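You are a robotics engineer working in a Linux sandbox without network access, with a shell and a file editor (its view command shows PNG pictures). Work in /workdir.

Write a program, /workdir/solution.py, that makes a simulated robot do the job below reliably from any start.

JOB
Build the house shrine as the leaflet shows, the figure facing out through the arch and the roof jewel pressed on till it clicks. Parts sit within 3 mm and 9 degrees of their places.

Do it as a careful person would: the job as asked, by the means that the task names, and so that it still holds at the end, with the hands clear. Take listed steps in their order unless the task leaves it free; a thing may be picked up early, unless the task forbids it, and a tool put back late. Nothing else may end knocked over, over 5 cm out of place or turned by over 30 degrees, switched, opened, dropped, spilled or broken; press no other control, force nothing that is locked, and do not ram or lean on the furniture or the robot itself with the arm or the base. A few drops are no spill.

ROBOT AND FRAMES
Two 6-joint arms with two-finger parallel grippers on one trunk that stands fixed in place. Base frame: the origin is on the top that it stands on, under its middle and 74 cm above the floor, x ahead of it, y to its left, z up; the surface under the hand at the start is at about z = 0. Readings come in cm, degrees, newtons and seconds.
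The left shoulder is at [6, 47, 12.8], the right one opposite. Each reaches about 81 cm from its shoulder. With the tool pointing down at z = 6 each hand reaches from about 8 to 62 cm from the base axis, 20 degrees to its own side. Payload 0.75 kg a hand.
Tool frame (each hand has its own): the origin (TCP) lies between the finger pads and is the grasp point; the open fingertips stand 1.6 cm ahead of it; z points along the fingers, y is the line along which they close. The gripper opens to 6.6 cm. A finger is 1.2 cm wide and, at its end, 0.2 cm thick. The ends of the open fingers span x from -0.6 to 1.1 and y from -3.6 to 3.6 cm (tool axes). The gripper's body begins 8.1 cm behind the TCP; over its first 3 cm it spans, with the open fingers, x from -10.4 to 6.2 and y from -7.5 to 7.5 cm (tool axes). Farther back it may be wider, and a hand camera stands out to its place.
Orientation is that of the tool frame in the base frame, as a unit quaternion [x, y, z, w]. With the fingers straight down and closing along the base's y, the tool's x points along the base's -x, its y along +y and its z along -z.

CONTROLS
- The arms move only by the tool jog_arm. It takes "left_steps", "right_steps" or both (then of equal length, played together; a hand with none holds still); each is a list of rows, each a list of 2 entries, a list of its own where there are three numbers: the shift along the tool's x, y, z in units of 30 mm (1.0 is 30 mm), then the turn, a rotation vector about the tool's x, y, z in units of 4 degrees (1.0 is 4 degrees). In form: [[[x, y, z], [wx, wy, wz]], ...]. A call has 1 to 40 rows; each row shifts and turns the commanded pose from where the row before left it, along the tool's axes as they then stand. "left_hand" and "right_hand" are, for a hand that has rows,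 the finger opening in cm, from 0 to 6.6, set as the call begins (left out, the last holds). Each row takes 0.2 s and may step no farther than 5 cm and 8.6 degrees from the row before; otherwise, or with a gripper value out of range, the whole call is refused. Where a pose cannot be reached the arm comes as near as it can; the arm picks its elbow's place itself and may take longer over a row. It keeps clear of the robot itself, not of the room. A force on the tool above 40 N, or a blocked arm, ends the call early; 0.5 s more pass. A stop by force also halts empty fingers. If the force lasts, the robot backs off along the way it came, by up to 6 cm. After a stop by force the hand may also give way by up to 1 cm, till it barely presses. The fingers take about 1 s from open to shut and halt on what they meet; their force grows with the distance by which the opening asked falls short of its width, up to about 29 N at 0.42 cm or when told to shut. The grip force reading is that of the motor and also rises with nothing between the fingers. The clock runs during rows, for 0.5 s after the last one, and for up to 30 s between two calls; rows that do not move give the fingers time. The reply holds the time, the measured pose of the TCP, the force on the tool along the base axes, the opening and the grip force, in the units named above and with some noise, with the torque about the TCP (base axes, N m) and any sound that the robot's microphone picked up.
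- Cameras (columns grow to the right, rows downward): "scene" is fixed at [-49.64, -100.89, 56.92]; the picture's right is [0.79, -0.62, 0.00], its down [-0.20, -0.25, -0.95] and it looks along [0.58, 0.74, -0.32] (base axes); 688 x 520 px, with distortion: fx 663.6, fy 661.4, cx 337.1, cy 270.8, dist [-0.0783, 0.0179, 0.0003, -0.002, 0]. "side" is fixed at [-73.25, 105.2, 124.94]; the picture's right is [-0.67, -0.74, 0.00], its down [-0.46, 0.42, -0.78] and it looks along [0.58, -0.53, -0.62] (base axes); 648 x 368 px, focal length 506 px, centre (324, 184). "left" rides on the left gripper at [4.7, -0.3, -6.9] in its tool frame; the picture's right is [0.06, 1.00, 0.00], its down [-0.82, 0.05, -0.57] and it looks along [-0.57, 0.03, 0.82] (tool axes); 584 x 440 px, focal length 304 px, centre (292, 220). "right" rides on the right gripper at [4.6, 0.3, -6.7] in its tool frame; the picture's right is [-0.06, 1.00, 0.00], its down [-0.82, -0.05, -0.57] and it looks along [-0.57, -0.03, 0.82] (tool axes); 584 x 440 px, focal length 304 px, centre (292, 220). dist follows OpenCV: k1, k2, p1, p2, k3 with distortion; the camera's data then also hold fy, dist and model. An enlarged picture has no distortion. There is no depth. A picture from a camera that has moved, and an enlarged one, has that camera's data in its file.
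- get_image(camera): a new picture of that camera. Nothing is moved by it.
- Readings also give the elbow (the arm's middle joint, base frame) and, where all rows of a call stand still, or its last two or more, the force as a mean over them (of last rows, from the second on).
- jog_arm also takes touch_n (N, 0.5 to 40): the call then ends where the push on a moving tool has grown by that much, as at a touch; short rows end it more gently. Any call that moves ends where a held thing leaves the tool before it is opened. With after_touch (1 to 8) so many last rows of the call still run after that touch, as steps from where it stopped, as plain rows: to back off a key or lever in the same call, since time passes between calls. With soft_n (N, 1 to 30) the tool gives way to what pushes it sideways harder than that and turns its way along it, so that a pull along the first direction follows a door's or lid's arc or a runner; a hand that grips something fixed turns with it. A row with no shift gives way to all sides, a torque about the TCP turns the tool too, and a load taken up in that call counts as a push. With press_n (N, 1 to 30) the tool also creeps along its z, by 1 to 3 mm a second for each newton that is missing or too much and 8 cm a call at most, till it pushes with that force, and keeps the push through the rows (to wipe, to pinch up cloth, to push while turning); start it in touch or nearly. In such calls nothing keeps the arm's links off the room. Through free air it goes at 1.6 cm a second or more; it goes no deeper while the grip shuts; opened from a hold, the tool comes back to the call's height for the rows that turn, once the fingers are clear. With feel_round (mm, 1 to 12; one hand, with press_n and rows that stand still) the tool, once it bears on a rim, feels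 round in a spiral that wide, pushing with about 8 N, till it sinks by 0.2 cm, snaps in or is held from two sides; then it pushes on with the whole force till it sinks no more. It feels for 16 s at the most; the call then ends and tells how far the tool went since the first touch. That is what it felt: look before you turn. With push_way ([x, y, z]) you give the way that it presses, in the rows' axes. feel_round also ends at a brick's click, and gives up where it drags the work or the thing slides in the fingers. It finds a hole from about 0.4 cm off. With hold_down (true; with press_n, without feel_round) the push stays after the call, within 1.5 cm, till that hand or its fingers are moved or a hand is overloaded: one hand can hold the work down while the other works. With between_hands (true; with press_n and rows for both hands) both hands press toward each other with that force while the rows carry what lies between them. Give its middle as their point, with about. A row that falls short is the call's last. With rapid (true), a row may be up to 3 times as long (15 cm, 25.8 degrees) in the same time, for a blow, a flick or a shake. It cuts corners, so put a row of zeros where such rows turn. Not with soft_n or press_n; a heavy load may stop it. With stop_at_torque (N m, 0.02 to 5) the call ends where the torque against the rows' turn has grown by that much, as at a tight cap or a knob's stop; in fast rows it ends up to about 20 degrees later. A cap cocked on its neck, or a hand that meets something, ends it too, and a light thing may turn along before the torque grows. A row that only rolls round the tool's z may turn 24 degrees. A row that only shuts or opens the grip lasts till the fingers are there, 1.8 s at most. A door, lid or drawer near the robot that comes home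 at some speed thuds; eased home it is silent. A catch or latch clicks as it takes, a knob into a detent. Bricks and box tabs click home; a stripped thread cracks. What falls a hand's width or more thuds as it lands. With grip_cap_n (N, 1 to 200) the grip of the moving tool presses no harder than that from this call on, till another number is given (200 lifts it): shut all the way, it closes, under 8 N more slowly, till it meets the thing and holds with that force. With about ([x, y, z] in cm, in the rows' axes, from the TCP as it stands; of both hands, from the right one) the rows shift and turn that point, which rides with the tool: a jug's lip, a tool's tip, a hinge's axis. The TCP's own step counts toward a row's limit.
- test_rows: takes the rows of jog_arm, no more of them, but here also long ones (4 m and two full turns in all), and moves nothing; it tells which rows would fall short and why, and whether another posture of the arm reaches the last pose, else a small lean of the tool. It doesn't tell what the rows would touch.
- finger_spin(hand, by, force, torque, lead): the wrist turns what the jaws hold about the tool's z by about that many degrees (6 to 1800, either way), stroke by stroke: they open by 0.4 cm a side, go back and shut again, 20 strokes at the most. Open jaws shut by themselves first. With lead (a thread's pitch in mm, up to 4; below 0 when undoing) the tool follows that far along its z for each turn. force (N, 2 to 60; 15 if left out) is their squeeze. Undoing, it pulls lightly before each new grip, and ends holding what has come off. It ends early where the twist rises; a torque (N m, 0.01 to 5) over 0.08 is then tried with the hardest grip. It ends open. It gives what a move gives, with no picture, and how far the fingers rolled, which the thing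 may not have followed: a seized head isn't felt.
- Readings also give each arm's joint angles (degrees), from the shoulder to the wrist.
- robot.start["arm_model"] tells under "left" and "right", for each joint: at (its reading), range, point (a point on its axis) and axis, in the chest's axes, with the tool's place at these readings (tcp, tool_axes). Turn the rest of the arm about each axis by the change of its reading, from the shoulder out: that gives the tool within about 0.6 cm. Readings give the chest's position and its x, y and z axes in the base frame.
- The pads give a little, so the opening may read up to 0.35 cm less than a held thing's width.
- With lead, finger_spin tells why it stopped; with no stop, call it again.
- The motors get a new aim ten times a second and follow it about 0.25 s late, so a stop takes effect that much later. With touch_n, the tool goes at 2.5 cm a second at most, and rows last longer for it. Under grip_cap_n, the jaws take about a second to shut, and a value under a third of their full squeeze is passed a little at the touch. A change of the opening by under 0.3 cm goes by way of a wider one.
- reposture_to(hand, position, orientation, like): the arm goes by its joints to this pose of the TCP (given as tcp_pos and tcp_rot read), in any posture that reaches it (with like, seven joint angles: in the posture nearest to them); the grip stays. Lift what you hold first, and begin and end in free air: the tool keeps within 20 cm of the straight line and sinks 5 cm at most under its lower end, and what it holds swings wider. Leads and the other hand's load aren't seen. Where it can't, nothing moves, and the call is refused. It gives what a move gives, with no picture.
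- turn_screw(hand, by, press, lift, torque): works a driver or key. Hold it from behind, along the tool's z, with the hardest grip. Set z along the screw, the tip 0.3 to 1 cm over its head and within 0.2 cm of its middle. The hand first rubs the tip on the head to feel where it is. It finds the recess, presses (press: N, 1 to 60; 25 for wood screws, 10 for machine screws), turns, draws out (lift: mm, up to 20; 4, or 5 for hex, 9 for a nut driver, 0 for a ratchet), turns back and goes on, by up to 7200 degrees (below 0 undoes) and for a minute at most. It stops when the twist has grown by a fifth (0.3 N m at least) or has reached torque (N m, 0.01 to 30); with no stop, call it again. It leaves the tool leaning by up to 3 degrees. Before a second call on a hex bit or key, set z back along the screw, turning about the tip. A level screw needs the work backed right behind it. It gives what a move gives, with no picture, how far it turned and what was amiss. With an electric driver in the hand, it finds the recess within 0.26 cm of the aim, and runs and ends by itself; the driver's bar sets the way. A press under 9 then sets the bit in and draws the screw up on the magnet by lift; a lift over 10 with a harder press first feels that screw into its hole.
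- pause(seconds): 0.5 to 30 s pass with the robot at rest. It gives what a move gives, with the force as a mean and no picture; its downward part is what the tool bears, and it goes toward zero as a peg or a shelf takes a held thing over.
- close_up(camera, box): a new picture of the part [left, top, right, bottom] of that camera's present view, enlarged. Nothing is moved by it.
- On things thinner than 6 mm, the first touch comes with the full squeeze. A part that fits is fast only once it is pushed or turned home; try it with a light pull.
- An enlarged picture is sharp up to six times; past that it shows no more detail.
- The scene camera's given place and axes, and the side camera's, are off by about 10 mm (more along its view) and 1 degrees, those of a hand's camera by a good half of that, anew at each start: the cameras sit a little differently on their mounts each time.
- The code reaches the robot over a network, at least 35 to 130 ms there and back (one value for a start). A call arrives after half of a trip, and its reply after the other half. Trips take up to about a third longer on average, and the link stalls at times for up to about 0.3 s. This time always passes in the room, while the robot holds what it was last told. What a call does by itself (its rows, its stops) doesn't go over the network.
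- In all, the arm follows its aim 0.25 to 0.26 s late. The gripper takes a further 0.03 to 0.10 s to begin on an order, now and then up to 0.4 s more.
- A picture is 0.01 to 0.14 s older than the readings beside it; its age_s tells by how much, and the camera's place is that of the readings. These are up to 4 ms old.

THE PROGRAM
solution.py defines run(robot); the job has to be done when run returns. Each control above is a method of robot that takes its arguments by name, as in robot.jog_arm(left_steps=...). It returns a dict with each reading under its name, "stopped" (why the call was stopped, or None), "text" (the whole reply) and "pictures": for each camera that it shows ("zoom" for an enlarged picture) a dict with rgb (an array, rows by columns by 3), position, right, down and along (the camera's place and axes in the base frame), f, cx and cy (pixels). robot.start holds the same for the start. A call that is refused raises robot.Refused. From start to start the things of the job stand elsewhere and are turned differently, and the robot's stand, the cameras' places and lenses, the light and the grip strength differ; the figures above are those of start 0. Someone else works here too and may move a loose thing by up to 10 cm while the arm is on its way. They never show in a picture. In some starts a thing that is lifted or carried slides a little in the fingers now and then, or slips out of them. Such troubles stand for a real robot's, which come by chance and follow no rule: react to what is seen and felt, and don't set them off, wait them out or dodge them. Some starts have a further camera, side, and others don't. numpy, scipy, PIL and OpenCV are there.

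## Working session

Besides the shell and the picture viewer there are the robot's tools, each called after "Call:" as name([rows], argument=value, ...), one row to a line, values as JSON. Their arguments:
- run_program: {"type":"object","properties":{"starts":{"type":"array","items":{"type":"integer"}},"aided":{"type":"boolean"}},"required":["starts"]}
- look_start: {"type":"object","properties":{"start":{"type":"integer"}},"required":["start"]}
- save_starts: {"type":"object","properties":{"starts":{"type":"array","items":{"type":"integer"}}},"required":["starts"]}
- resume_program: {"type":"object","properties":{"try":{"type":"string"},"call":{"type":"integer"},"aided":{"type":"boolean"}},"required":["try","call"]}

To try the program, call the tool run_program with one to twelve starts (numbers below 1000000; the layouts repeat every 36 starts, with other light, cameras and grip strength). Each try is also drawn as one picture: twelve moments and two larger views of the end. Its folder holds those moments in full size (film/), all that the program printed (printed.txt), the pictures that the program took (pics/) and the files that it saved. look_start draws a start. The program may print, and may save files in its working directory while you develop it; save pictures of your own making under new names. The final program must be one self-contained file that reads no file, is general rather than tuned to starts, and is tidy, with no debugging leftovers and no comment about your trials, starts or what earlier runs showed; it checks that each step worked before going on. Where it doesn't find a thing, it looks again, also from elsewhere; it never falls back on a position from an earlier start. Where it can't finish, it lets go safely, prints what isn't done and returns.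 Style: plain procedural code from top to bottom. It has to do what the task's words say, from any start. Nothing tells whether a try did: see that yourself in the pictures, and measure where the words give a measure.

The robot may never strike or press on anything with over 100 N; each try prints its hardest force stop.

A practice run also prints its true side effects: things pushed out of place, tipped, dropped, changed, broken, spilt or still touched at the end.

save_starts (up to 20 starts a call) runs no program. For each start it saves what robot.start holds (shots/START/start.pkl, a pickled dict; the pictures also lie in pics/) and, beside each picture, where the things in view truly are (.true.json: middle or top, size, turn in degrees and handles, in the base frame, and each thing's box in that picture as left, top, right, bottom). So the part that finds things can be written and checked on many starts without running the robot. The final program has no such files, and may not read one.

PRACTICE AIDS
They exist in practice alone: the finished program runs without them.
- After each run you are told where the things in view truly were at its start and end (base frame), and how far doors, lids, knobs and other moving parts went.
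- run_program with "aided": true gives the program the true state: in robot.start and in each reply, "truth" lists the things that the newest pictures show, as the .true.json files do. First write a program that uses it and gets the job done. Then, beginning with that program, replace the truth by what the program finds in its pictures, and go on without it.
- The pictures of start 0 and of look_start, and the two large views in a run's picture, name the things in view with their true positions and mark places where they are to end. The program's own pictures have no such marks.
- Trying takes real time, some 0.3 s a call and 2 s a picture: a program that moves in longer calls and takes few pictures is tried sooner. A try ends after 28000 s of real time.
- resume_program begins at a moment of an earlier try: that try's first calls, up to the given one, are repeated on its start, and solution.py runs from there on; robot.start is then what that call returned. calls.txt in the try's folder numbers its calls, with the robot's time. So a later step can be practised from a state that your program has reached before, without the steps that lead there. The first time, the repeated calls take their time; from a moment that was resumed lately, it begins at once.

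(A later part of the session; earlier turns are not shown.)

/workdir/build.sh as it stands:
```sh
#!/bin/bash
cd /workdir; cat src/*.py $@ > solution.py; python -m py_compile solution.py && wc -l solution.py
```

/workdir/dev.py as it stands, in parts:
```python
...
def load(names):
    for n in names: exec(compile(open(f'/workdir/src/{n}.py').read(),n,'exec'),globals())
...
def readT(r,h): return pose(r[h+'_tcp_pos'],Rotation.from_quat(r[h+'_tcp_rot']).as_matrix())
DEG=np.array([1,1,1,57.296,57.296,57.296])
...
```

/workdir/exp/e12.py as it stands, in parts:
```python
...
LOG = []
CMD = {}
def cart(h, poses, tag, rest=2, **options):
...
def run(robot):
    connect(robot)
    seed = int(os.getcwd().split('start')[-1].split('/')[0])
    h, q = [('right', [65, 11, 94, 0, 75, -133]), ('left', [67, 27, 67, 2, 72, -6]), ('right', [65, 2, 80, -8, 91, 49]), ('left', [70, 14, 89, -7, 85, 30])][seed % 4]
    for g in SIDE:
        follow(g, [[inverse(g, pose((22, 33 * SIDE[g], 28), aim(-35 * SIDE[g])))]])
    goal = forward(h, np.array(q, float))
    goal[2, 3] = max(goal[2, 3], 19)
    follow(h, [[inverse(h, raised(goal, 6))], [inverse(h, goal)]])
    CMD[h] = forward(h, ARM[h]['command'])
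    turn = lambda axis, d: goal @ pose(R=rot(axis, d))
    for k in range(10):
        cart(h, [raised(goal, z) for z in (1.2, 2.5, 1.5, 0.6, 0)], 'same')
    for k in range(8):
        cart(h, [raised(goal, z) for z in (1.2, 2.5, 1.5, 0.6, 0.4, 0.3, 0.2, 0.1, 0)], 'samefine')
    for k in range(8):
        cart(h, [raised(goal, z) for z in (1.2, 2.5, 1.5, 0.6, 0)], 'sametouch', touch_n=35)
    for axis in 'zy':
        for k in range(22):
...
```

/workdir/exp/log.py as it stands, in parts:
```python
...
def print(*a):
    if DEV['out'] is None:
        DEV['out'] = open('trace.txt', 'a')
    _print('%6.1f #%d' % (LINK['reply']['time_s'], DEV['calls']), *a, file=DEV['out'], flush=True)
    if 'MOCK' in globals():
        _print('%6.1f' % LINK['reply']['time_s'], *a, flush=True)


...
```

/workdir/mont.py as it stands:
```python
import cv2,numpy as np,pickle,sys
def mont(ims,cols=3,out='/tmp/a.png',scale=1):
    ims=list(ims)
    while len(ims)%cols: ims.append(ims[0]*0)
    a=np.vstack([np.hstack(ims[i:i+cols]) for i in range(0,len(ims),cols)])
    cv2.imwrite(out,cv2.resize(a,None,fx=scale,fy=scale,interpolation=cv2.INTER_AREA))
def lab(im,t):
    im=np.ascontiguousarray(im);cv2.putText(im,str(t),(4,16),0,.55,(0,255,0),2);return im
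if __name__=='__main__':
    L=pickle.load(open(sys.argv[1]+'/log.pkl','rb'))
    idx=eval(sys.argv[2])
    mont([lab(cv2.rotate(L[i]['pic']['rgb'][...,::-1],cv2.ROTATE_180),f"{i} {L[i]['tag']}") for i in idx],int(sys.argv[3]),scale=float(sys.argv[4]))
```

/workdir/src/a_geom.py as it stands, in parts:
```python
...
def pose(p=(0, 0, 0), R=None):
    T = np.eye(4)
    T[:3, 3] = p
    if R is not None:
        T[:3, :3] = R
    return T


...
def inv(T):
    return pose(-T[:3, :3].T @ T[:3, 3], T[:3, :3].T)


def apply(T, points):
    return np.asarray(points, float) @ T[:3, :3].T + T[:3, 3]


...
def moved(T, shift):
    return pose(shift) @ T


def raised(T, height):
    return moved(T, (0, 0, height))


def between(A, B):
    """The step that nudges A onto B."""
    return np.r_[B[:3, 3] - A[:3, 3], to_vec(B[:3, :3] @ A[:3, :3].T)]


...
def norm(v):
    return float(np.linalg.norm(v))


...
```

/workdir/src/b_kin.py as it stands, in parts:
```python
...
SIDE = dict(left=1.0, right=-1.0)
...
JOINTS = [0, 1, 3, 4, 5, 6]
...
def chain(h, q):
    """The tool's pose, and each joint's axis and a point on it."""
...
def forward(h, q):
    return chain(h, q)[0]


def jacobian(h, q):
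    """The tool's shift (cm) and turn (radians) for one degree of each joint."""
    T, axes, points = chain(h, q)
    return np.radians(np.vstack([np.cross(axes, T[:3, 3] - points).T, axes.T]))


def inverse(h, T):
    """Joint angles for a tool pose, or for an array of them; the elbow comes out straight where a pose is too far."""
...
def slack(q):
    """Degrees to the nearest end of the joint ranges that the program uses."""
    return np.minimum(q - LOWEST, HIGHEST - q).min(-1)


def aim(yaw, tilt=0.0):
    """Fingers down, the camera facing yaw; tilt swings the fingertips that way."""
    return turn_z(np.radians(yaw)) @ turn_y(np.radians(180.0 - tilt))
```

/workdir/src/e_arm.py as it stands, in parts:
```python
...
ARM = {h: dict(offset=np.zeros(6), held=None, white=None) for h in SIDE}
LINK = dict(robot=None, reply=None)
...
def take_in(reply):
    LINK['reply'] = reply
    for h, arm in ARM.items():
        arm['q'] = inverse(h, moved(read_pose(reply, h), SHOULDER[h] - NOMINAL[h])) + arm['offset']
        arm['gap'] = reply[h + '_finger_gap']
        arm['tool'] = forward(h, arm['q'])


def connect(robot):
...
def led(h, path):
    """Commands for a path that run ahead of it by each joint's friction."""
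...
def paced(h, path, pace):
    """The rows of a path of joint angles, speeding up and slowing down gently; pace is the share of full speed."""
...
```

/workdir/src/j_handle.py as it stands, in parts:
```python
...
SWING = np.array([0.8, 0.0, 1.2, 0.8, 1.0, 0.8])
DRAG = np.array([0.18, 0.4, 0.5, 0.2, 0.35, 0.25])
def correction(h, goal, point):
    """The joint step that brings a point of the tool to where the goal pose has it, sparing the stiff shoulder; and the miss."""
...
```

```bash
cd /workdir && cat > t.py <<'EOF'
from dev import *
for s in (0,1):
    L=pickle.load(open(f'runs/021_start{s}/L.pkl','rb'));goal=L['goal'];last=None
    print('=====',s)
    for l in L['log']:
        h=l['h'];T=readT(l['r'],h);q=inverse(h,T);qc=inverse(h,l['poses'][-1])
        if not (l['tag'] in (('ramp0',),('rampz','ramp0','same'))[s]) : continue
        if l['tag']!=last: print(l['tag']);last=l['tag']
        J=jacobian(h,q);tau=np.degrees(J.T@np.r_[np.array(l['r'][h+'_ft_force'])/100,l['r'][h+'_wrist_torque']])
        print('  ',np.round(between(goal,T)*DEG*(10,10,10,1,1,1),1),np.round(np.array(l['r'][h+'_joint angles'])[JOINTS]-inverse(h,goal),1),'tau',tau)
for s in range(4):
    L=pickle.load(open(f'runs/021_start{s}/L.pkl','rb'));goal=L['goal']
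    for tag in ('same','samefine','sametouch','stroke0'):
        E=np.array([np.r_[[(apply(readT(l['r'],l['h']),(0,0,d))-apply(l['poses'][-1],(0,0,d)))*10 for d in (0,11)]].ravel() for l in L['log'] if l['tag']==tag])
        print(s,tag,E.std(0),'lag1',np.diff(E,axis=0).std(0)/1.414)
EOF
python t.py | cut -c1-150
```

```text
===== 0
ramp0
   [ 0.4 -1.6 -2.3 -0.5 -0.1  0.2] [ 0.  -0.1  0.5 -0.2 -0.2 -0.2] tau [0.08 0.65 0.96 0.   0.28 0.01]
   [ 0.1 -1.6 -2.  -0.3 -0.1  0.2] [-0.1 -0.1  0.5 -0.2 -0.1 -0.2] tau [ 0.64  0.25  0.61  0.24  0.26 -0.01]
   [ 0.3 -1.4 -1.7 -0.3 -0.1  0.2] [-0.1 -0.1  0.4 -0.2 -0.1 -0.2] tau [0.1  0.5  1.05 0.03 0.44 0.03]
   [ 1.3 -1.8 -1.4 -0.3 -0.1  0.2] [-0.2 -0.1  0.3 -0.2 -0.1 -0.4] tau [ 0.11  0.87  1.56  0.03  0.57 -0.02]
   [ 1.4 -1.8 -1.  -0.3 -0.1  0.2] [-0.2 -0.1  0.2 -0.2 -0.  -0.4] tau [-0.16  0.31  1.06 -0.06  0.53  0.04]
   [ 1.8 -1.2 -0.7 -0.2 -0.   0.2] [-0.2 -0.1  0.2 -0.2 -0.  -0.4] tau [0.24 0.44 0.97 0.1  0.4  0.  ]
   [ 1.9 -1.1 -0.5 -0.2 -0.1  0.1] [-0.2  0.   0.1 -0.2 -0.  -0.4] tau [0.15 0.16 0.9  0.04 0.53 0.  ]
   [ 2.  -0.9 -0.2 -0.2 -0.1  0.1] [-0.2  0.   0.1 -0.2 -0.  -0.4] tau [0.06 0.11 0.65 0.02 0.36 0.01]
   [ 2.  -1.2  0.  -0.1 -0.1  0.1] [-0.2  0.  -0.  -0.2 -0.  -0.4] tau [ 0.01 -0.01  0.7  -0.01  0.48 -0.02]
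   [ 2.1 -1.1  0.2 -0.1 -0.1  0.1] [-0.2  0.  -0.  -0.2 -0.  -0.4] tau [ 0.06 -0.08  0.38  0.01  0.28 -0.03]
   [ 2.2 -1.1  0.3 -0.1 -0.1  0.1] [-0.2  0.  -0.  -0.2 -0.  -0.4] tau [0.24 0.21 0.52 0.14 0.22 0.03]
   [ 2.8 -1.   0.3 -0.1 -0.1  0.2] [-0.3  0.  -0.1 -0.2 -0.  -0.5] tau [ 0.28 -0.24 -0.01  0.12  0.09  0.  ]
   [ 3.2 -1.2  0.4 -0.1 -0.1  0.2] [-0.4  0.  -0.1 -0.2  0.1 -0.6] tau [-0.1   0.33  0.4  -0.02  0.02  0.01]
   [ 3.5 -1.3  0.9 -0.1 -0.1  0.2] [-0.5  0.  -0.1 -0.2  0.1 -0.7] tau [ 0.15  0.15  0.22  0.02  0.03 -0.02]
   [ 3.9 -1.5  0.9 -0.1 -0.1  0.2] [-0.5  0.  -0.1 -0.2  0.1 -0.7] tau [ 0.11 -0.13  0.03  0.07  0.07  0.02]
   [ 4.  -1.5  1.  -0.1 -0.1  0.2] [-0.5  0.  -0.1 -0.2  0.1 -0.7] tau [ 0.02 -0.01 -0.09  0.05 -0.09  0.03]
   [ 4.  -1.5  1.  -0.1 -0.1  0.1] [-0.5  0.  -0.1 -0.2  0.1 -0.7] tau [ 0.3   0.03  0.27  0.15  0.18 -0.02]
   [ 4.4 -1.6  0.6 -0.1 -0.1  0.2] [-0.6  0.  -0.1 -0.2  0.1 -0.8] tau [0.16 0.17 0.19 0.08 0.   0.01]
   [ 4.5 -1.6  0.6 -0.1 -0.1  0.1] [-0.6  0.  -0.1 -0.2  0.1 -0.8] tau [-0.06  0.26  0.39 -0.04  0.13  0.05]
   [ 4.9 -1.8  0.5 -0.1 -0.1  0.1] [-0.7  0.  -0.1 -0.2  0.1 -0.9] tau [ 0.31 -0.05 -0.16  0.16 -0.06  0.01]
===== 1
same
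   [-0.6 -0.6 -2.1  0.5  0.1 -0.2] [ 0.1  0.4 -0.3 -0.1  0.3 -0.1] tau [-0.16 -0.49 -1.71 -0.03 -1.24 -0.  ]
   [-0.7 -0.2 -2.5  0.3  0.1 -0.2] [ 0.1  0.3 -0.1 -0.1  0.1 -0. ] tau [-0.14 -0.19 -1.61 -0.03 -1.29  0.  ]
   [-0.7 -0.2 -1.9  0.3 -0.1 -0.2] [ 0.1  0.3 -0.1 -0.1  0.1 -0. ] tau [ 0.17 -0.2  -1.82  0.09 -1.49  0.01]
   [-0.7 -0.2 -1.8  0.2 -0.  -0.2] [ 0.1  0.2  0.  -0.1 -0.  -0. ] tau [ 0.32 -0.13 -1.56  0.1  -1.27 -0.  ]
   [-0.8 -0.5 -1.1  0.2 -0.1 -0.2] [ 0.1  0.1  0.  -0.1 -0.  -0. ] tau [ 0.42 -0.19 -1.49  0.19 -1.2   0.02]
   [-0.6 -0.9  2.2 -0.1 -0.1 -0.2] [ 0.1  0.1 -0.5 -0.1  0.3 -0. ] tau [-0.09 -0.78 -1.69  0.01 -1.07  0.01]
   [-0.7 -0.6  1.4 -0.1 -0.1 -0.2] [ 0.1 -0.  -0.3 -0.1  0.1 -0. ] tau [ 0.41 -0.68 -1.71  0.21 -1.12  0.  ]
   [-0.9 -0.2  1.7  0.  -0.1 -0.2] [ 0.1 -0.  -0.3 -0.1  0.3 -0. ] tau [ 0.07 -0.67 -1.63  0.03 -1.06 -0.04]
   [-0.8 -0.6  3.1 -0.2 -0.1 -0.1] [ 0.1 -0.1 -0.5 -0.1  0.3 -0. ] tau [-0.26 -0.75 -1.55 -0.09 -0.99 -0.02]
   [-0.4 -0.6  4.3 -0.4 -0.3 -0.1] [ 0.1 -0.1 -0.6 -0.1  0.3 -0. ] tau [-0.85 -0.84 -1.64 -0.31 -1.02  0.  ]
rampz
   [-0.3  2.1  1.   0.1 -0.   0.1] [-0.1 -0.4  0.4 -0.   0.1 -0.1] tau [0.22 1.29 1.19 0.08 0.37 0.04]
   [-0.1  2.1  1.6  0.1 -0.   0.1] [-0.1 -0.4  0.4 -0.   0.1 -0.1] tau [-0.17  0.67  0.68 -0.07  0.25  0.02]
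   [-0.1  2.1  2.1  0.  -0.1  0.1] [-0.1 -0.4  0.3 -0.   0.1 -0.1] tau [ 0.34  1.12  1.3   0.13  0.56 -0.02]
   [ 0.   2.   2.7  0.  -0.1  0.1] [-0.1 -0.4  0.3 -0.   0.1 -0.1] tau [-0.09  0.7   0.69 -0.03  0.23 -0.01]
   [ 0.   1.9  3.2 -0.1 -0.2 -0.3] [-0.1 -0.5  0.2 -0.   0.1 -0.4] tau [ 0.35  0.76  0.75  0.12  0.23 -0.01]
   [-0.1  1.6  3.7 -0.1 -0.2 -0.3] [-0.1 -0.5  0.2 -0.   0.2 -0.4] tau [ 0.12  0.66  0.84  0.01  0.4  -0.04]
   [-0.1  1.6  4.1 -0.2 -0.3 -0.3] [-0.1 -0.5  0.1 -0.   0.2 -0.4] tau [-0.46  0.73  0.56 -0.19  0.09 -0.  ]
   [ 0.1  1.7  4.3 -0.2 -0.3 -0.3] [-0.1 -0.5  0.1 -0.   0.2 -0.4] tau [ 0.21  0.47  0.6   0.07  0.27 -0.01]
   [ 0.1  1.7  4.6 -0.2 -0.3 -0.6] [-0.1 -0.5  0.1 -0.   0.2 -0.7] tau [-0.01 -0.09 -0.3   0.01 -0.2  -0.01]
   [ 0.1  1.7  4.7 -0.3 -0.4 -0.6] [-0.1 -0.5  0.1 -0.   0.2 -0.7] tau [ 0.41 -0.12 -0.38  0.12 -0.23 -0.01]
   [ 0.1  1.6  4.8 -0.3 -0.4 -0.6] [-0.1 -0.6  0.1 -0.   0.2 -0.7] tau [-0.17 -0.16 -0.34 -0.08 -0.21  0.  ]
   [ 0.1  1.6  4.9 -0.3 -0.4 -0.6] [-0.1 -0.6  0.1 -0.   0.1 -0.7] tau [-0.    0.24 -0.14  0.01 -0.2   0.04]
   [ 0.1  1.6  5.  -0.3 -0.4 -0.6] [-0.1 -0.6  0.1 -0.   0.1 -0.7] tau [-0.01  0.11 -0.26 -0.01 -0.29 -0.  ]
   [ 0.1  1.6  5.2 -0.4 -0.4 -0.6] [-0.1 -0.6  0.1 -0.   0.1 -0.7] tau [-0.   -0.16 -0.42  0.01 -0.27 -0.01]
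   [ 0.2  1.4  5.3 -0.4 -0.5 -0.9] [-0.1 -0.6  0.1 -0.  -0.  -1.1] tau [-0.38 -0.47 -1.17 -0.12 -0.76  0.  ]
   [ 0.1  1.4  5.3 -0.4 -0.5 -0.9] [-0.1 -0.6  0.1 -0.  -0.  -1.1] tau [ 0.47 -0.03 -0.73  0.15 -0.58 -0.  ]
   [ 0.1  1.5  5.3 -0.4 -0.5 -0.9] [-0.1 -0.7  0.2 -0.  -0.  -1.1] tau [-0.15 -0.87 -1.13 -0.03 -0.52  0.  ]
   [ 0.1  1.5  5.2 -0.4 -0.5 -0.9] [-0.1 -0.7  0.2 -0.  -0.  -1.1] tau [ 0.17 -0.85 -1.34  0.07 -0.72 -0.03]
   [ 0.   1.6  5.1 -0.4 -0.5 -0.9] [-0.1 -0.7  0.3 -0.  -0.1 -1.1] tau [ 0.09 -0.15 -1.02  0.04 -0.8   0.  ]
   [ 0.   1.6  5.2 -0.4 -0.5 -0.9] [-0.1 -0.7  0.3 -0.  -0.1 -1.1] tau [ 0.3   0.13 -0.24  0.12 -0.23  0.01]
ramp0
   [-0.8  4.6  1.4  0.2 -0.3 -0. ] [ 0.  -0.9  1.2 -0.3 -0.1 -0.1] tau [0.47 0.88 0.85 0.16 0.36 0.03]
   [-0.9  4.1  1.9  0.2 -0.3 -0. ] [ 0.  -0.9  1.2 -0.3 -0.1 -0.1] tau [0.84 0.44 0.55 0.34 0.29 0.03]
   [-0.3  3.3  4.3 -0.1 -0.5 -0. ] [ 0.  -0.9  0.8 -0.3 -0.1 -0.1] tau [-0.12  0.4   0.65 -0.09  0.33 -0.03]
   [-0.2  3.2  4.7 -0.1 -0.5 -0. ] [ 0.  -1.   0.7 -0.3 -0.1 -0.1] tau [ 0.14  0.54  0.84  0.02  0.46 -0.01]
   [ 0.2  2.8  6.2 -0.3 -0.6 -0. ] [ 0.  -0.9  0.5 -0.3 -0.1 -0.1] tau [-0.04  0.64  1.1  -0.05  0.62  0.01]
   [ 0.4  2.7  6.6 -0.3 -0.6 -0. ] [ 0.  -1.   0.4 -0.3 -0.1 -0.1] tau [ 0.45  0.75  1.    0.14  0.48 -0.02]
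   [ 0.4  2.5  7.3 -0.3 -0.6 -0. ] [ 0.  -0.9  0.3 -0.3  0.1 -0.1] tau [-0.68  0.79  1.53 -0.29  0.93  0.02]
   [ 0.5  2.4  7.7 -0.5 -0.6 -0. ] [ 0.  -0.9  0.2 -0.3  0.1 -0.1] tau [ 0.51  0.38  0.95  0.13  0.62 -0.03]
   [ 0.7  2.7  8.2 -0.5 -0.6 -0. ] [-0.1 -0.9  0.1 -0.3  0.1 -0.1] tau [-0.45  0.86  1.21 -0.21  0.61 -0.02]
   [ 0.8  2.6  8.6 -0.6 -0.6 -0. ] [-0.1 -0.9  0.1 -0.3  0.1 -0.1] tau [0.17 1.   1.46 0.06 0.76 0.02]
   [ 0.9  2.4  8.6 -0.6 -0.6 -0. ] [-0.1 -0.9  0.  -0.3  0.2 -0.1] tau [ 0.07  0.63  1.25 -0.    0.76  0.02]
   [ 1.   2.3  8.9 -0.6 -0.6 -0. ] [-0.1 -0.9 -0.1 -0.3  0.2 -0.1] tau [ 0.52  0.69  1.12  0.11  0.62 -0.03]
   [ 2.1  2.3 10.  -0.7 -0.7 -0.1] [-0.2 -0.9 -0.3 -0.3  0.3 -0.3] tau [ 0.18  0.68  1.24  0.    0.73 -0.01]
   [ 2.2  2.2 10.3 -0.7 -0.7 -0.1] [-0.2 -0.9 -0.3 -0.3  0.3 -0.3] tau [-0.11  0.31  0.72 -0.08  0.44 -0.  ]
   [ 2.2  2.1 10.5 -0.8 -0.7 -0.1] [-0.2 -0.9 -0.4 -0.3  0.4 -0.3] tau [0.48 0.47 0.73 0.14 0.39 0.03]
   [ 2.5  2.1 10.8 -0.8 -0.7 -0.1] [-0.2 -0.9 -0.4 -0.3  0.4 -0.3] tau [ 0.07  0.37  0.79 -0.01  0.51 -0.01]
   [ 2.6  2.  10.9 -0.8 -0.7 -0.1] [-0.2 -0.9 -0.4 -0.3  0.4 -0.3] tau [-0.25  0.75  0.93 -0.14  0.43 -0.  ]
   [ 2.6  2.  11.  -0.8 -0.7 -0.1] [-0.2 -0.9 -0.5 -0.3  0.4 -0.3] tau [ 0.3   0.09  0.53  0.07  0.41 -0.05]
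   [ 3.5  2.3 11.4 -0.8 -0.7 -0.1] [-0.3 -0.9 -0.6 -0.2  0.4 -0.5] tau [-0.09  0.35  1.38 -0.07  1.03  0.01]
   [ 3.6  2.2 11.7 -0.9 -0.8 -0.1] [-0.4 -0.9 -0.6 -0.2  0.5 -0.5] tau [-0.07  0.82  1.39 -0.07  0.77 -0.01]
0 same [0.32 0.28 0.59 0.29 0.33 0.59] lag1 [0.14 0.24 0.49 0.25 0.31 0.49]
0 samefine [0.16 0.2  0.72 0.22 0.29 0.72] lag1 [0.19 0.22 0.87 0.21 0.29 0.87]
0 sametouch [0.37 0.42 0.71 0.4  0.56 0.71] lag1 [0.32 0.49 0.79 0.38 0.63 0.79]
0 stroke0 [0.65 0.57 1.18 0.66 0.83 1.18] lag1 [0.23 0.53 0.97 0.34 0.77 0.97]
1 same [0.13 0.23 2.35 0.27 0.63 2.48] lag1 [0.12 0.21 0.8  0.18 0.35 0.83]
1 samefine [0.21 0.48 1.87 0.39 0.9  1.99] lag1 [0.15 0.47 1.11 0.3  0.75 1.19]
1 sametouch [0.11 0.29 0.98 0.14 0.41 1.  ] lag1 [0.12 0.35 1.1  0.13 0.49 1.14]
1 stroke0 [0.34 0.54 1.54 0.35 0.75 1.6 ] lag1 [0.2  0.29 1.23 0.25 0.42 1.27]
2 same [0.17 0.13 0.8  0.2  0.23 0.8 ] lag1 [0.17 0.15 0.82 0.17 0.27 0.82]
2 samefine [0.26 0.29 0.57 0.26 0.4  0.57] lag1 [0.08 0.31 0.65 0.08 0.46 0.66]
2 sametouch [0.15 0.08 0.28 0.18 0.16 0.27] lag1 [0.11 0.11 0.1  0.16 0.22 0.1 ]
2 stroke0 [0.3  0.27 1.16 0.38 0.39 1.18] lag1 [0.15 0.13 0.42 0.18 0.22 0.43]
3 same [0.31 0.38 1.77 0.39 0.65 1.73] lag1 [0.24 0.3  0.84 0.32 0.47 0.81]
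3 samefine [0.24 0.49 0.92 0.23 0.65 0.9 ] lag1 [0.19 0.29 0.68 0.2  0.38 0.66]
3 sametouch [0.33 0.35 0.84 0.34 0.56 0.82] lag1 [0.21 0.47 1.   0.27 0.72 0.97]
3 stroke0 [0.35 0.55 1.74 0.43 0.86 1.7 ] lag1 [0.24 0.42 1.09 0.31 0.63 1.06]
```

```bash
cd /workdir && python - <<'EOF'
s=open('exp/e12.py').read()
s=s[:s.index("    turn = lambda")]
s=s.replace("h, q = [('right', [65, 11, 94, 0, 75, -133]), ('left', [67, 27, 67, 2, 72, -6]), ('right', [65, 2, 80, -8, 91, 49]), ('left', [70, 14, 89, -7, 85, 30])][seed % 4]",
"h, q = [('right', [65, 11, 94, 0, 75, -133]), ('left', [67, 27, 67, 2, 72, -6])][seed % 2]")
s+='''    def ref():
        for _ in range(2):
            cart(h, [moved(goal, np.array((-0.6, 0.6 * SIDE[h], 1)) * z) for z in (2, 5, 8, 8, 6, 4, 2, 1, 0.5, 0)], 'ref')

    def note(tag, r):
        take_in(r)
        LOG.append(dict(tag=tag, h=h, poses=np.array([CMD[h]]), r={k: v for k, v in r.items() if k not in ('pictures', 'text')}))
    for way in ((0, 0, -2.5), (0, 2.5 * SIDE[h], 0), (0, 0, 2.5)):
        for mode in ('calls', 'pause', 'rows'):
            ref()
            cart(h, [moved(goal, np.array(way) * z) for z in (0.5, 1, 0.6, 0.3, 0)], 'pre')
            if mode == 'calls':
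                for k in range(20):
                    cart(h, [goal], 'calls', 0)
            elif mode == 'pause':
                for k in range(4):
                    note('pause', robot.pause(seconds=4))
            else:
                for k in range(2):
                    cart(h, [goal], 'rows', 39)
    ref()
    pickle.dump(dict(log=LOG, goal=goal), open('L.pkl', 'wb'))
    print(' ' * 1500)
'''
open('exp/e13.py','w').write(s)
EOF
./build.sh exp/e13.py
```

```text
1845 solution.py
```

Call:
run_program(starts=[0,1])

```text
start 0: the program ran to its end; ended at 250 s after 110 calls; force stops 0; side effects: none; picture: runs/022_start0/film.png
truly, at the start (base frame, cm): shrine base middle [17.3, 3.4, 1.7], turned -88.0 degrees; lotus seat middle [37.3, 0.4, 1.3], turned -165.0 degrees; robed figure middle [47.5, -1.9, 3.7], turned -47.0 degrees; leaf halo middle [32.0, -29.4, 6.6], turned -7.0 degrees; lattice panel middle [34.1, -11.7, 6.5], turned -7.0 degrees; arch panel middle [33.6, -16.1, 6.5], turned -7.0 degrees; lattice panel middle [33.1, -20.5, 6.5], turned -7.0 degrees; plain panel middle [32.6, -24.8, 6.5], turned -7.0 degrees; grooved post middle [17.2, 33.8, 8.0], turned -68.0 degrees; grooved post middle [19.0, 29.1, 8.0], turned -68.0 degrees; grooved post middle [20.9, 24.5, 8.0], turned -68.0 degrees; grooved post middle [22.8, 19.8, 8.0], turned -68.0 degrees; ceiling board middle [42.1, 22.8, 1.2], turned -107.0 degrees; shrine roof middle [42.6, 44.2, 3.0], turned -51.0 degrees; candlestick middle [31.4, 1.8, 3.2], turned -53.0 degrees; candlestick middle [60.2, -25.0, 3.2], turned 144.0 degrees
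truly, at the end (base frame, cm): shrine base middle [17.3, 3.4, 1.7], turned -88.0 degrees; lotus seat middle [37.3, 0.4, 1.3], turned -165.0 degrees; robed figure middle [47.5, -1.9, 3.7], turned -47.0 degrees; leaf halo middle [32.0, -29.4, 6.6], turned -7.0 degrees; lattice panel middle [34.1, -11.7, 6.5], turned -7.0 degrees; arch panel middle [33.6, -16.1, 6.5], turned -7.0 degrees; lattice panel middle [33.1, -20.5, 6.5], turned -7.0 degrees; plain panel middle [32.6, -24.8, 6.5], turned -7.0 degrees; grooved post middle [17.2, 33.8, 8.0], turned -68.0 degrees; grooved post middle [19.0, 29.1, 8.0], turned -68.0 degrees; grooved post middle [20.9, 24.5, 8.0], turned -68.0 degrees; grooved post middle [22.8, 19.8, 8.0], turned -68.0 degrees; ceiling board middle [42.1, 22.8, 1.2], turned -107.0 degrees; shrine roof middle [42.6, 44.2, 3.0], turned -51.0 degrees; candlestick middle [31.4, 1.8, 3.2], turned -53.0 degrees; candlestick middle [60.2, -25.0, 3.2], turned 144.0 degrees

start 1: the program ran to its end; ended at 246 s after 110 calls; force stops 0; side effects: none; picture: runs/022_start1/film.png
truly, at the start (base frame, cm): shrine base middle [20.9, 1.5, 1.7], turned -65.0 degrees; lotus seat middle [41.6, -3.6, 1.3], turned 179.0 degrees; robed figure middle [35.2, -31.9, 3.7], turned 47.0 degrees; leaf halo middle [43.7, -42.3, 6.6], turned 1.0 degrees; lattice panel middle [43.5, -24.6, 6.5], turned 1.0 degrees; arch panel middle [43.6, -29.0, 6.5], turned 1.0 degrees; lattice panel middle [43.6, -33.4, 6.5], turned 1.0 degrees; plain panel middle [43.7, -37.8, 6.5], turned 1.0 degrees; grooved post middle [25.4, 36.3, 8.0], turned -108.0 degrees; grooved post middle [23.9, 31.5, 8.0], turned -108.0 degrees; grooved post middle [22.3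, 26.8, 8.0], turned -108.0 degrees; grooved post middle [20.7, 22.0, 8.0], turned -108.0 degrees; ceiling board middle [43.7, 16.1, 1.2], turned -95.0 degrees; shrine roof middle [49.6, 39.5, 3.0], turned 60.0 degrees; candlestick middle [43.1, -14.8, 3.2], turned -55.0 degrees; candlestick middle [32.0, -23.4, 3.2], turned -86.0 degrees
truly, at the end (base frame, cm): shrine base middle [20.9, 1.5, 1.7], turned -65.0 degrees; lotus seat middle [41.6, -3.6, 1.3], turned 179.0 degrees; robed figure middle [35.2, -31.9, 3.7], turned 47.0 degrees; leaf halo middle [43.7, -42.3, 6.6], turned 1.0 degrees; lattice panel middle [43.5, -24.6, 6.5], turned 1.0 degrees; arch panel middle [43.6, -29.0, 6.5], turned 1.0 degrees; lattice panel middle [43.6, -33.4, 6.5], turned 1.0 degrees; plain panel middle [43.7, -37.8, 6.5], turned 1.0 degrees; grooved post middle [25.4, 36.3, 8.0], turned -108.0 degrees; grooved post middle [23.9, 31.5, 8.0], turned -108.0 degrees; grooved post middle [22.3, 26.8, 8.0], turned -108.0 degrees; grooved post middle [20.7, 22.0, 8.0], turned -108.0 degrees; ceiling board middle [43.7, 16.1, 1.2], turned -95.0 degrees; shrine roof middle [49.6, 39.5, 3.0], turned 60.0 degrees; candlestick middle [43.1, -14.8, 3.2], turned -55.0 degrees; candlestick middle [32.0, -23.4, 3.2], turned -86.0 degrees
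```

```bash
cd /workdir && cat > t.py <<'EOF'
from dev import *
for s in (1,):
    L=pickle.load(open(f'runs/022_start{s}/L.pkl','rb'));goal=L['goal'];last=None;n=0
    print('=====',s)
    for l in L['log']:
        h=l['h'];T=readT(l['r'],h);q=inverse(h,T);qc=inverse(h,l['poses'][-1])
        n=n+1 if l['tag']==last else 0;last=l['tag']
        if l['tag']=='calls' and n%4!=3: continue
        print('%5s %5.0f'%(l['tag'],l['r']['time_s']),np.round(between(goal,T)*DEG*(10,10,10,1,1,1),1),np.round(np.array(l['r'][h+'_joint angles'])[JOINTS]-inverse(h,goal),1),l['r'][h+'_ft_force'])
EOF
python t.py | cut -c1-150
```

```text
===== 1
  ref    13 [-4.1  3.8 14.2 -0.8 -0.4  0. ] [ 0.3 -1.7  0.3 -0.2  0.6  0.4] [-2.2, 4.9, -1.6]
  ref    16 [-4.   4.1 15.  -0.8 -0.4  0. ] [ 0.3 -1.8  0.2 -0.2  0.7  0.4] [-2.2, 5.1, -1.4]
  pre    18 [-2.9  3.3 12.4 -0.9 -0.6  0. ] [ 0.2 -1.8  0.7 -0.1 -0.   0.2] [-2.9, 4.3, -2.2]
calls    21 [-2.6  3.  12.9 -1.1 -0.4  0. ] [ 0.2 -1.7  0.5 -0.1 -0.   0.2] [-2.6, 3.4, -1.4]
calls    24 [-2.4  2.8 12.9 -1.  -0.5  0.1] [ 0.2 -1.7  0.4 -0.1  0.1  0.2] [-0.7, 2.7, -2.2]
calls    28 [-2.2  2.7 13.  -1.2 -0.5  0.1] [ 0.1 -1.6  0.3 -0.1  0.1  0.2] [-0.5, 2.5, -1.1]
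calls    31 [-2.1  2.6 13.  -1.2 -0.5  0.1] [ 0.1 -1.6  0.3 -0.1  0.1  0.2] [0.5, 1.8, -0.7]
calls    34 [-2.   2.6 13.2 -1.  -0.5  0.1] [ 0.1 -1.6  0.2 -0.1  0.1  0.2] [0.0, 1.6, -0.3]
  ref    37 [-3.8  4.2 14.6 -0.8 -0.4  0. ] [ 0.3 -1.8  0.3 -0.2  0.6  0.4] [-2.2, 4.3, -0.9]
  ref    40 [-3.6  4.2 14.3 -0.8 -0.4  0. ] [ 0.3 -1.8  0.3 -0.2  0.6  0.3] [-2.3, 4.9, -1.5]
  pre    42 [-3.2  3.1 13.3 -1.1 -0.6  0. ] [ 0.2 -1.7  0.5 -0.1  0.1  0.2] [-2.2, 5.6, -2.3]
pause    47 [-2.8  2.8 13.8 -1.2 -0.5 -0. ] [ 0.2 -1.7  0.3 -0.1  0.2  0.2] [-1.0, 1.3, -1.3]
pause    52 [-2.6  2.7 13.8 -1.2 -0.5 -0. ] [ 0.2 -1.6  0.2 -0.1  0.2  0.2] [-1.3, 3.4, -0.4]
pause    56 [-2.5  2.7 13.6 -1.1 -0.4 -0. ] [ 0.2 -1.6  0.2 -0.1  0.2  0.2] [-0.6, 1.3, -0.6]
pause    61 [-2.4  2.7 13.4 -1.1 -0.4  0. ] [ 0.2 -1.5  0.2 -0.1  0.2  0.2] [0.0, 0.1, -0.4]
  ref    64 [-4.4  5.9 13.7 -0.6 -0.4  0. ] [ 0.3 -2.2  1.1 -0.1  0.3  0.3] [-1.3, 5.5, -2.2]
  ref    67 [-4.1  4.9 15.3 -0.8 -0.5  0. ] [ 0.3 -2.1  0.6 -0.2  0.5  0.3] [-2.2, 4.6, -0.5]
  pre    69 [-3.4  4.  13.6 -1.2 -0.5 -0. ] [ 0.2 -2.1  0.9 -0.1 -0.1  0.2] [-3.1, 5.4, -2.5]
 rows    78 [-2.9  3.4 14.6 -1.2 -0.6 -0. ] [ 0.2 -1.9  0.6 -0.1 -0.   0.2] [-0.9, 2.8, -1.1]
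 rows    86 [-2.7  3.1 14.3 -1.2 -0.5 -0. ] [ 0.2 -1.8  0.4 -0.1  0.1  0.2] [-0.9, 1.8, -0.5]
  ref    89 [-4.5  5.9 15.1 -0.9 -0.4  0. ] [ 0.3 -2.3  1.  -0.2  0.4  0.3] [-2.4, 3.6, -0.4]
  ref    92 [-4.9  4.7 14.3 -0.8 -0.4  0. ] [ 0.4 -2.1  0.8 -0.2  0.4  0.4] [-1.1, 3.5, -0.8]
  pre    94 [-3.   3.6 13.8 -1.3 -0.5 -0. ] [ 0.1 -2.   0.9  0.1 -0.1  0.1] [-2.1, 5.9, -1.9]
calls    98 [-3.   3.1 14.3 -1.3 -0.5 -0. ] [ 0.1 -1.9  0.7  0.1 -0.1  0.1] [-1.1, 4.0, -2.3]
calls   101 [-3.2  3.  14.4 -1.3 -0.5 -0.1] [ 0.2 -1.9  0.6  0.1 -0.1  0.1] [-1.3, 3.3, -2.1]
calls   104 [-3.2  2.8 14.4 -1.3 -0.5 -0.1] [ 0.2 -1.8  0.5  0.1 -0.   0.1] [-1.0, 2.2, -1.1]
calls   108 [-3.   2.5 14.1 -1.3 -0.5 -0.1] [ 0.2 -1.8  0.4  0.1 -0.   0.1] [-0.7, 2.1, 0.6]
calls   111 [-3.   2.4 13.9 -1.3 -0.5 -0.1] [ 0.2 -1.7  0.4  0.1 -0.   0.1] [-1.3, 2.0, -0.6]
  ref   114 [-5.6  6.  14.5 -0.8 -0.4  0. ] [ 0.4 -2.4  1.2 -0.2  0.3  0.4] [-2.4, 5.6, -2.8]
  ref   117 [-4.   6.1 14.8 -0.8 -0.4  0. ] [ 0.2 -2.3  1.  -0.1  0.4  0.3] [-2.0, 3.2, -1.4]
  pre   119 [-1.8  5.9 14.2 -1.2 -0.4 -0.1] [-0.1 -2.4  1.4  0.2 -0.3 -0.2] [-3.1, 5.4, -2.2]
pause   124 [-2.3  5.2 14.7 -1.4 -0.4 -0.1] [ 0.  -2.3  1.1  0.1 -0.1 -0.1] [-1.0, 5.0, -1.3]
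pause   128 [-2.3  4.7 14.9 -1.3 -0.5 -0.1] [ 0.  -2.2  0.9  0.1 -0.1 -0.1] [-1.0, 3.5, -1.0]
pause   133 [-2.4  4.4 14.7 -1.3 -0.5 -0.1] [ 0.  -2.1  0.9  0.1 -0.1 -0.1] [-1.9, 2.4, -0.6]
pause   138 [-2.4  4.2 14.4 -1.2 -0.4 -0.1] [ 0.  -2.1  0.8  0.1 -0.  -0.1] [-1.0, 1.5, -0.3]
  ref   140 [-3.8  5.9 13.9 -0.6 -0.4  0. ] [ 0.2 -2.2  1.  -0.1  0.4  0.2] [-2.1, 5.5, -2.5]
  ref   144 [-4.1  6.2 14.2 -0.6 -0.4  0. ] [ 0.2 -2.2  1.  -0.1  0.4  0.3] [-2.8, 4.7, -1.7]
  pre   146 [-2.4  4.8 14.6 -1.2 -0.4 -0.1] [ 0.  -2.2  1.   0.1 -0.1 -0.1] [-1.2, 5.7, -2.9]
 rows   154 [-2.9  4.  14.9 -1.3 -0.5 -0.1] [ 0.1 -2.1  0.7  0.1 -0.  -0. ] [-1.9, 2.9, -1.3]
 rows   163 [-3.   3.6 14.5 -1.3 -0.5 -0.1] [ 0.1 -1.9  0.6  0.1  0.1 -0. ] [-1.2, 2.0, -0.4]
  ref   166 [-4.7  5.4 14.8 -0.8 -0.4  0. ] [ 0.3 -2.2  0.9 -0.2  0.4  0.4] [-2.0, 5.7, -0.7]
  ref   169 [-4.7  5.3 13.3 -0.8 -0.4  0. ] [ 0.3 -2.1  1.1 -0.2  0.3  0.4] [-2.2, 5.7, -1.9]
  pre   171 [-2.8  3.  16.2 -1.2 -0.6  0.1] [ 0.2 -1.9  0.2 -0.1  0.3  0.3] [0.9, -2.3, 2.2]
calls   174 [-2.9  3.1 15.2 -1.1 -0.7  0.1] [ 0.2 -1.8  0.3 -0.1  0.2  0.3] [0.5, -1.1, 1.5]
calls   178 [-2.7  3.2 14.2 -1.2 -0.5  0.1] [ 0.2 -1.8  0.4 -0.1  0.2  0.3] [0.3, -1.3, 1.2]
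calls   181 [-2.6  3.3 13.6 -1.1 -0.4  0.1] [ 0.2 -1.8  0.5 -0.1  0.1  0.3] [0.6, -0.8, 0.6]
calls   184 [-2.6  3.4 13.1 -1.  -0.5  0. ] [ 0.2 -1.7  0.5 -0.1  0.1  0.3] [0.5, -0.5, -0.1]
calls   188 [-2.5  3.5 12.6 -1.  -0.5  0. ] [ 0.2 -1.7  0.5 -0.1  0.1  0.3] [-0.1, 0.3, -0.6]
  ref   191 [-4.9  6.4 13.8 -0.7 -0.3  0. ] [ 0.3 -2.3  1.3 -0.2  0.3  0.4] [-2.9, 4.5, -2.3]
  ref   194 [-4.6  6.6 15.5 -0.8 -0.5  0. ] [ 0.3 -2.5  1.3 -0.1  0.3  0.3] [-0.4, 3.5, -1.4]
  pre   196 [-3.1  3.9 18.2 -1.5 -0.7  0.1] [ 0.2 -2.2  0.3 -0.1  0.3  0.3] [0.2, -1.8, 2.1]
pause   200 [-2.8  4.  16.5 -1.2 -0.6  0.1] [ 0.2 -2.1  0.5 -0.1  0.3  0.3] [-0.3, -0.5, 1.5]
pause   205 [-2.7  4.3 15.3 -1.2 -0.5  0.1] [ 0.2 -2.   0.6 -0.1  0.2  0.3] [0.1, 0.6, 0.4]
pause   210 [-2.7  4.2 14.8 -1.  -0.5  0.1] [ 0.1 -2.   0.6 -0.1  0.2  0.3] [-0.1, 0.1, 0.0]
pause   214 [-2.9  4.3 14.  -1.  -0.5  0.1] [ 0.1 -1.9  0.7 -0.1  0.1  0.3] [-1.2, 1.0, 0.4]
  ref   217 [-4.2  6.2 13.8 -0.7 -0.3  0. ] [ 0.2 -2.2  1.1 -0.1  0.4  0.3] [-3.0, 5.8, -1.3]
  ref   220 [-4.1  6.4 13.1 -0.7 -0.3  0. ] [ 0.2 -2.3  1.3 -0.1  0.2  0.3] [-2.9, 5.2, -1.0]
  pre   222 [-2.7  3.5 18.2 -1.3 -0.7  0.1] [ 0.2 -2.   0.  -0.1  0.4  0.3] [0.5, -0.6, 2.2]
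 rows   231 [-2.9  3.8 15.1 -1.1 -0.4  0.1] [ 0.2 -1.9  0.4 -0.1  0.3  0.3] [0.4, 0.0, -0.1]
 rows   240 [-2.6  3.7 13.8 -0.9 -0.4  0. ] [ 0.1 -1.8  0.5 -0.1  0.2  0.3] [-0.1, -0.8, 0.9]
  ref   243 [-4.6  5.8 13.9 -0.7 -0.5  0. ] [ 0.2 -2.2  1.  -0.1  0.4  0.3] [-2.1, 6.0, -2.0]
  ref   246 [-4.7  6.6 13.4 -0.7 -0.5  0. ] [ 0.3 -2.4  1.4 -0.1  0.2  0.3] [-2.2, 5.0, -1.6]
```

```bash
cd /workdir
cat > exp/e14.py <<'EOF'


import os, pickle
LOG = []
_send = send


def send(h, commands, rest=0, **options):
    start, before = ARM[h]['command'].copy(), ARM[h]['q'].copy()
    stopped = _send(h, commands, rest, **options)
    LOG.append(dict(h=h, start=start, before=before, commands=np.array(commands), q=ARM[h]['q'].copy(), t=LINK['reply']['time_s'], f=LINK['reply'][h + '_ft_force'], stopped=stopped,
                    joints=LINK['reply'][h + '_joint angles']))
    return stopped


def follow(h, legs, rest=2, pace=1.0):
    rows = []
    for leg in legs:
        rows += paced(h, [rows[-1] if rows else ARM[h]['command']] + list(leg), pace)
    send(h, rows, rest)


def play(h, commands, rest=2, kick=None):
    rows = []
    for a, b in zip([ARM[h]['command']] + list(commands), commands):
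        step = between(forward(h, a), forward(h, b))
        rows += list(np.linspace(a, b, 2 + int(max(norm(step[:3]) / 4.5, np.degrees(norm(step[3:])) / 7.5)))[1:])
    if kick is not None:
        rows += [rows[-1] + kick, rows[-1]]
        rest = max(rest - 2, 0)
    send(h, rows, rest)


def pinned(h, goal, point, shoulder):
    q, weights = inverse(h, goal), np.array([50, 50, 50, 0.7, 0.7, 2.0])
    q[1] = shoulder
    for _ in range(4):
        tool, axes, points = chain(h, q)
        miss = np.r_[apply(goal, point) - apply(tool, point), np.degrees(between(tool, goal)[3:])]
        J = np.vstack([np.radians(np.cross(axes, apply(tool, point) - points).T), axes.T]) * (1, 0, 1, 1, 1, 1)
        q = q + np.linalg.lstsq(J * weights[:, None], miss * weights, rcond=None)[0]
    return q


def poise(h, goal, point, height):
    arm, wanted = ARM[h], inverse(h, goal)[1]
    for _ in range(5):
        off = wanted - arm['q'][1]
        if abs(off) < 0.4:
            break
        command = led(h, [pinned(h, raised(goal, height), point, wanted)])[0]
        command[1] = max(arm['command'][1], arm['q'][1] + 0.6) + off if off > 0 else min(arm['command'][1], arm['q'][1] - 0.6) + off
        play(h, [(arm['command'] + command) / 2, command], 1)


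def frozen(h, goal, point, heights, bias):
    return [pinned(h, raised(goal, z), point, ARM[h]['q'][1]) + bias for z in heights]


KICKS = [None, np.array([0, 0.4, 0, 0, 0, 0]), np.array([0, 0, 0, 0, 0, 0.8])]


def settle2(h, goal, point, kick, misses, top=1.2):
    low, high = frozen(h, goal, point, (0, top), 0)
    back = np.where(high >= low, 1, -1)
    preload, bias = back * np.maximum(SWING - np.abs(high - low), 0), -back * DRAG
    bias[1] = 0
    for attempt in range(5):
        stroke = np.array([(1, 1), (0.6, 0.6), (0.24, 0), (0, 0)])
        play(h, frozen(h, goal, point, stroke[:, 0] * top, bias) + stroke[:, 1:] * preload, 2, kick)
        misses.append(correction(h, goal, point)[1])
        if attempt < 4:
            bias = bias + (frozen(h, goal, point, [0], 0)[0] - ARM[h]['q']) * (1 if attempt == 0 else 0.7)
    return bias


POSES = [('right', [65, 11, 94, 0, 75, -133], 8.3), ('left', [68, 32, 65, 3, 48, -6], 11.5), ('right', [65, 2, 80, -8, 91, 49], 10.5),
         ('right', [63, 35, 59, 9, 79, -48], 8.3), ('left', [67, 27, 67, 2, 72, -6], 11.5), ('left', [70, 14, 89, -7, 85, 149], 2), ('right', [60, 12, 62, 0, 104, 90], 10.5),
         ('left', [57, -14, 125, -10, 55, 39], 2)]


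def run(robot):
    connect(robot)
    seed = int(os.getcwd().split('start')[-1].split('/')[0])
    dice, trials = np.random.default_rng(seed), []
    for h in SIDE:
        follow(h, [[inverse(h, pose((22, 33 * SIDE[h], 28), aim(-35 * SIDE[h])))]])
    h = list(SIDE)[seed % 2]
    n = 0
    while n < 30:
        q = inverse(h, pose(dice.uniform((15, -5, 20), (45, 45, 34)) * (1, SIDE[h], 1), aim(dice.uniform(-120, 60) * SIDE[h], dice.uniform(-15, 35))))
        if slack(q) > 8 and abs(q[3]) < 60 and abs(q[5]) < 150 and forward(h, (q + ARM[h]['q']) / 2)[2, 3] > 19:
            follow(h, [[q]])
            LOG[-1]['tag'] = 'random'
            n += 1
    for n, (g, q, depth) in enumerate(POSES):
        if g != h:
            continue
        for variant in dice.permutation(3):
            goal = moved(forward(h, np.array(q, float)), dice.normal(size=3) * (1, 1, 0))
            goal[2, 3] = max(goal[2, 3], 19)
            point = apply(inv(goal), goal[:3, 3] - (0, 0, depth))
            follow(h, [[inverse(h, moved(goal, dice.normal(size=3) * (3, 3, 0) + (0, 0, 4)))], [inverse(h, raised(goal, 2.2))]])
            t = dict(pose=n, variant=variant, first=len(LOG), goal=goal, point=point, h=h, arrive=correction(h, raised(goal, 2.2), point)[1], misses=[], runs=[])
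            poise(h, raised(goal, -0.5), point, 2.7)
            t['poised'] = (len(LOG) - t['first'], correction(h, raised(goal, 2.2), point)[1])
            bias = settle2(h, goal, point, KICKS[variant], t['misses'])
            for a, b in ((0, -0.4), (-0.4, -0.8), (-0.8, -1.4)):
                play(h, frozen(h, goal, point, np.linspace(a, b, 3)[1:], bias), 2, KICKS[variant])
                t['runs'].append(correction(h, raised(goal, b), point)[1])
            trials.append(t)
    pickle.dump(dict(trials=trials, log=LOG), open('L.pkl', 'wb'))
    print(' ' * 1500)
EOF
./build.sh exp/e14.py
```

```text
1908 solution.py
```

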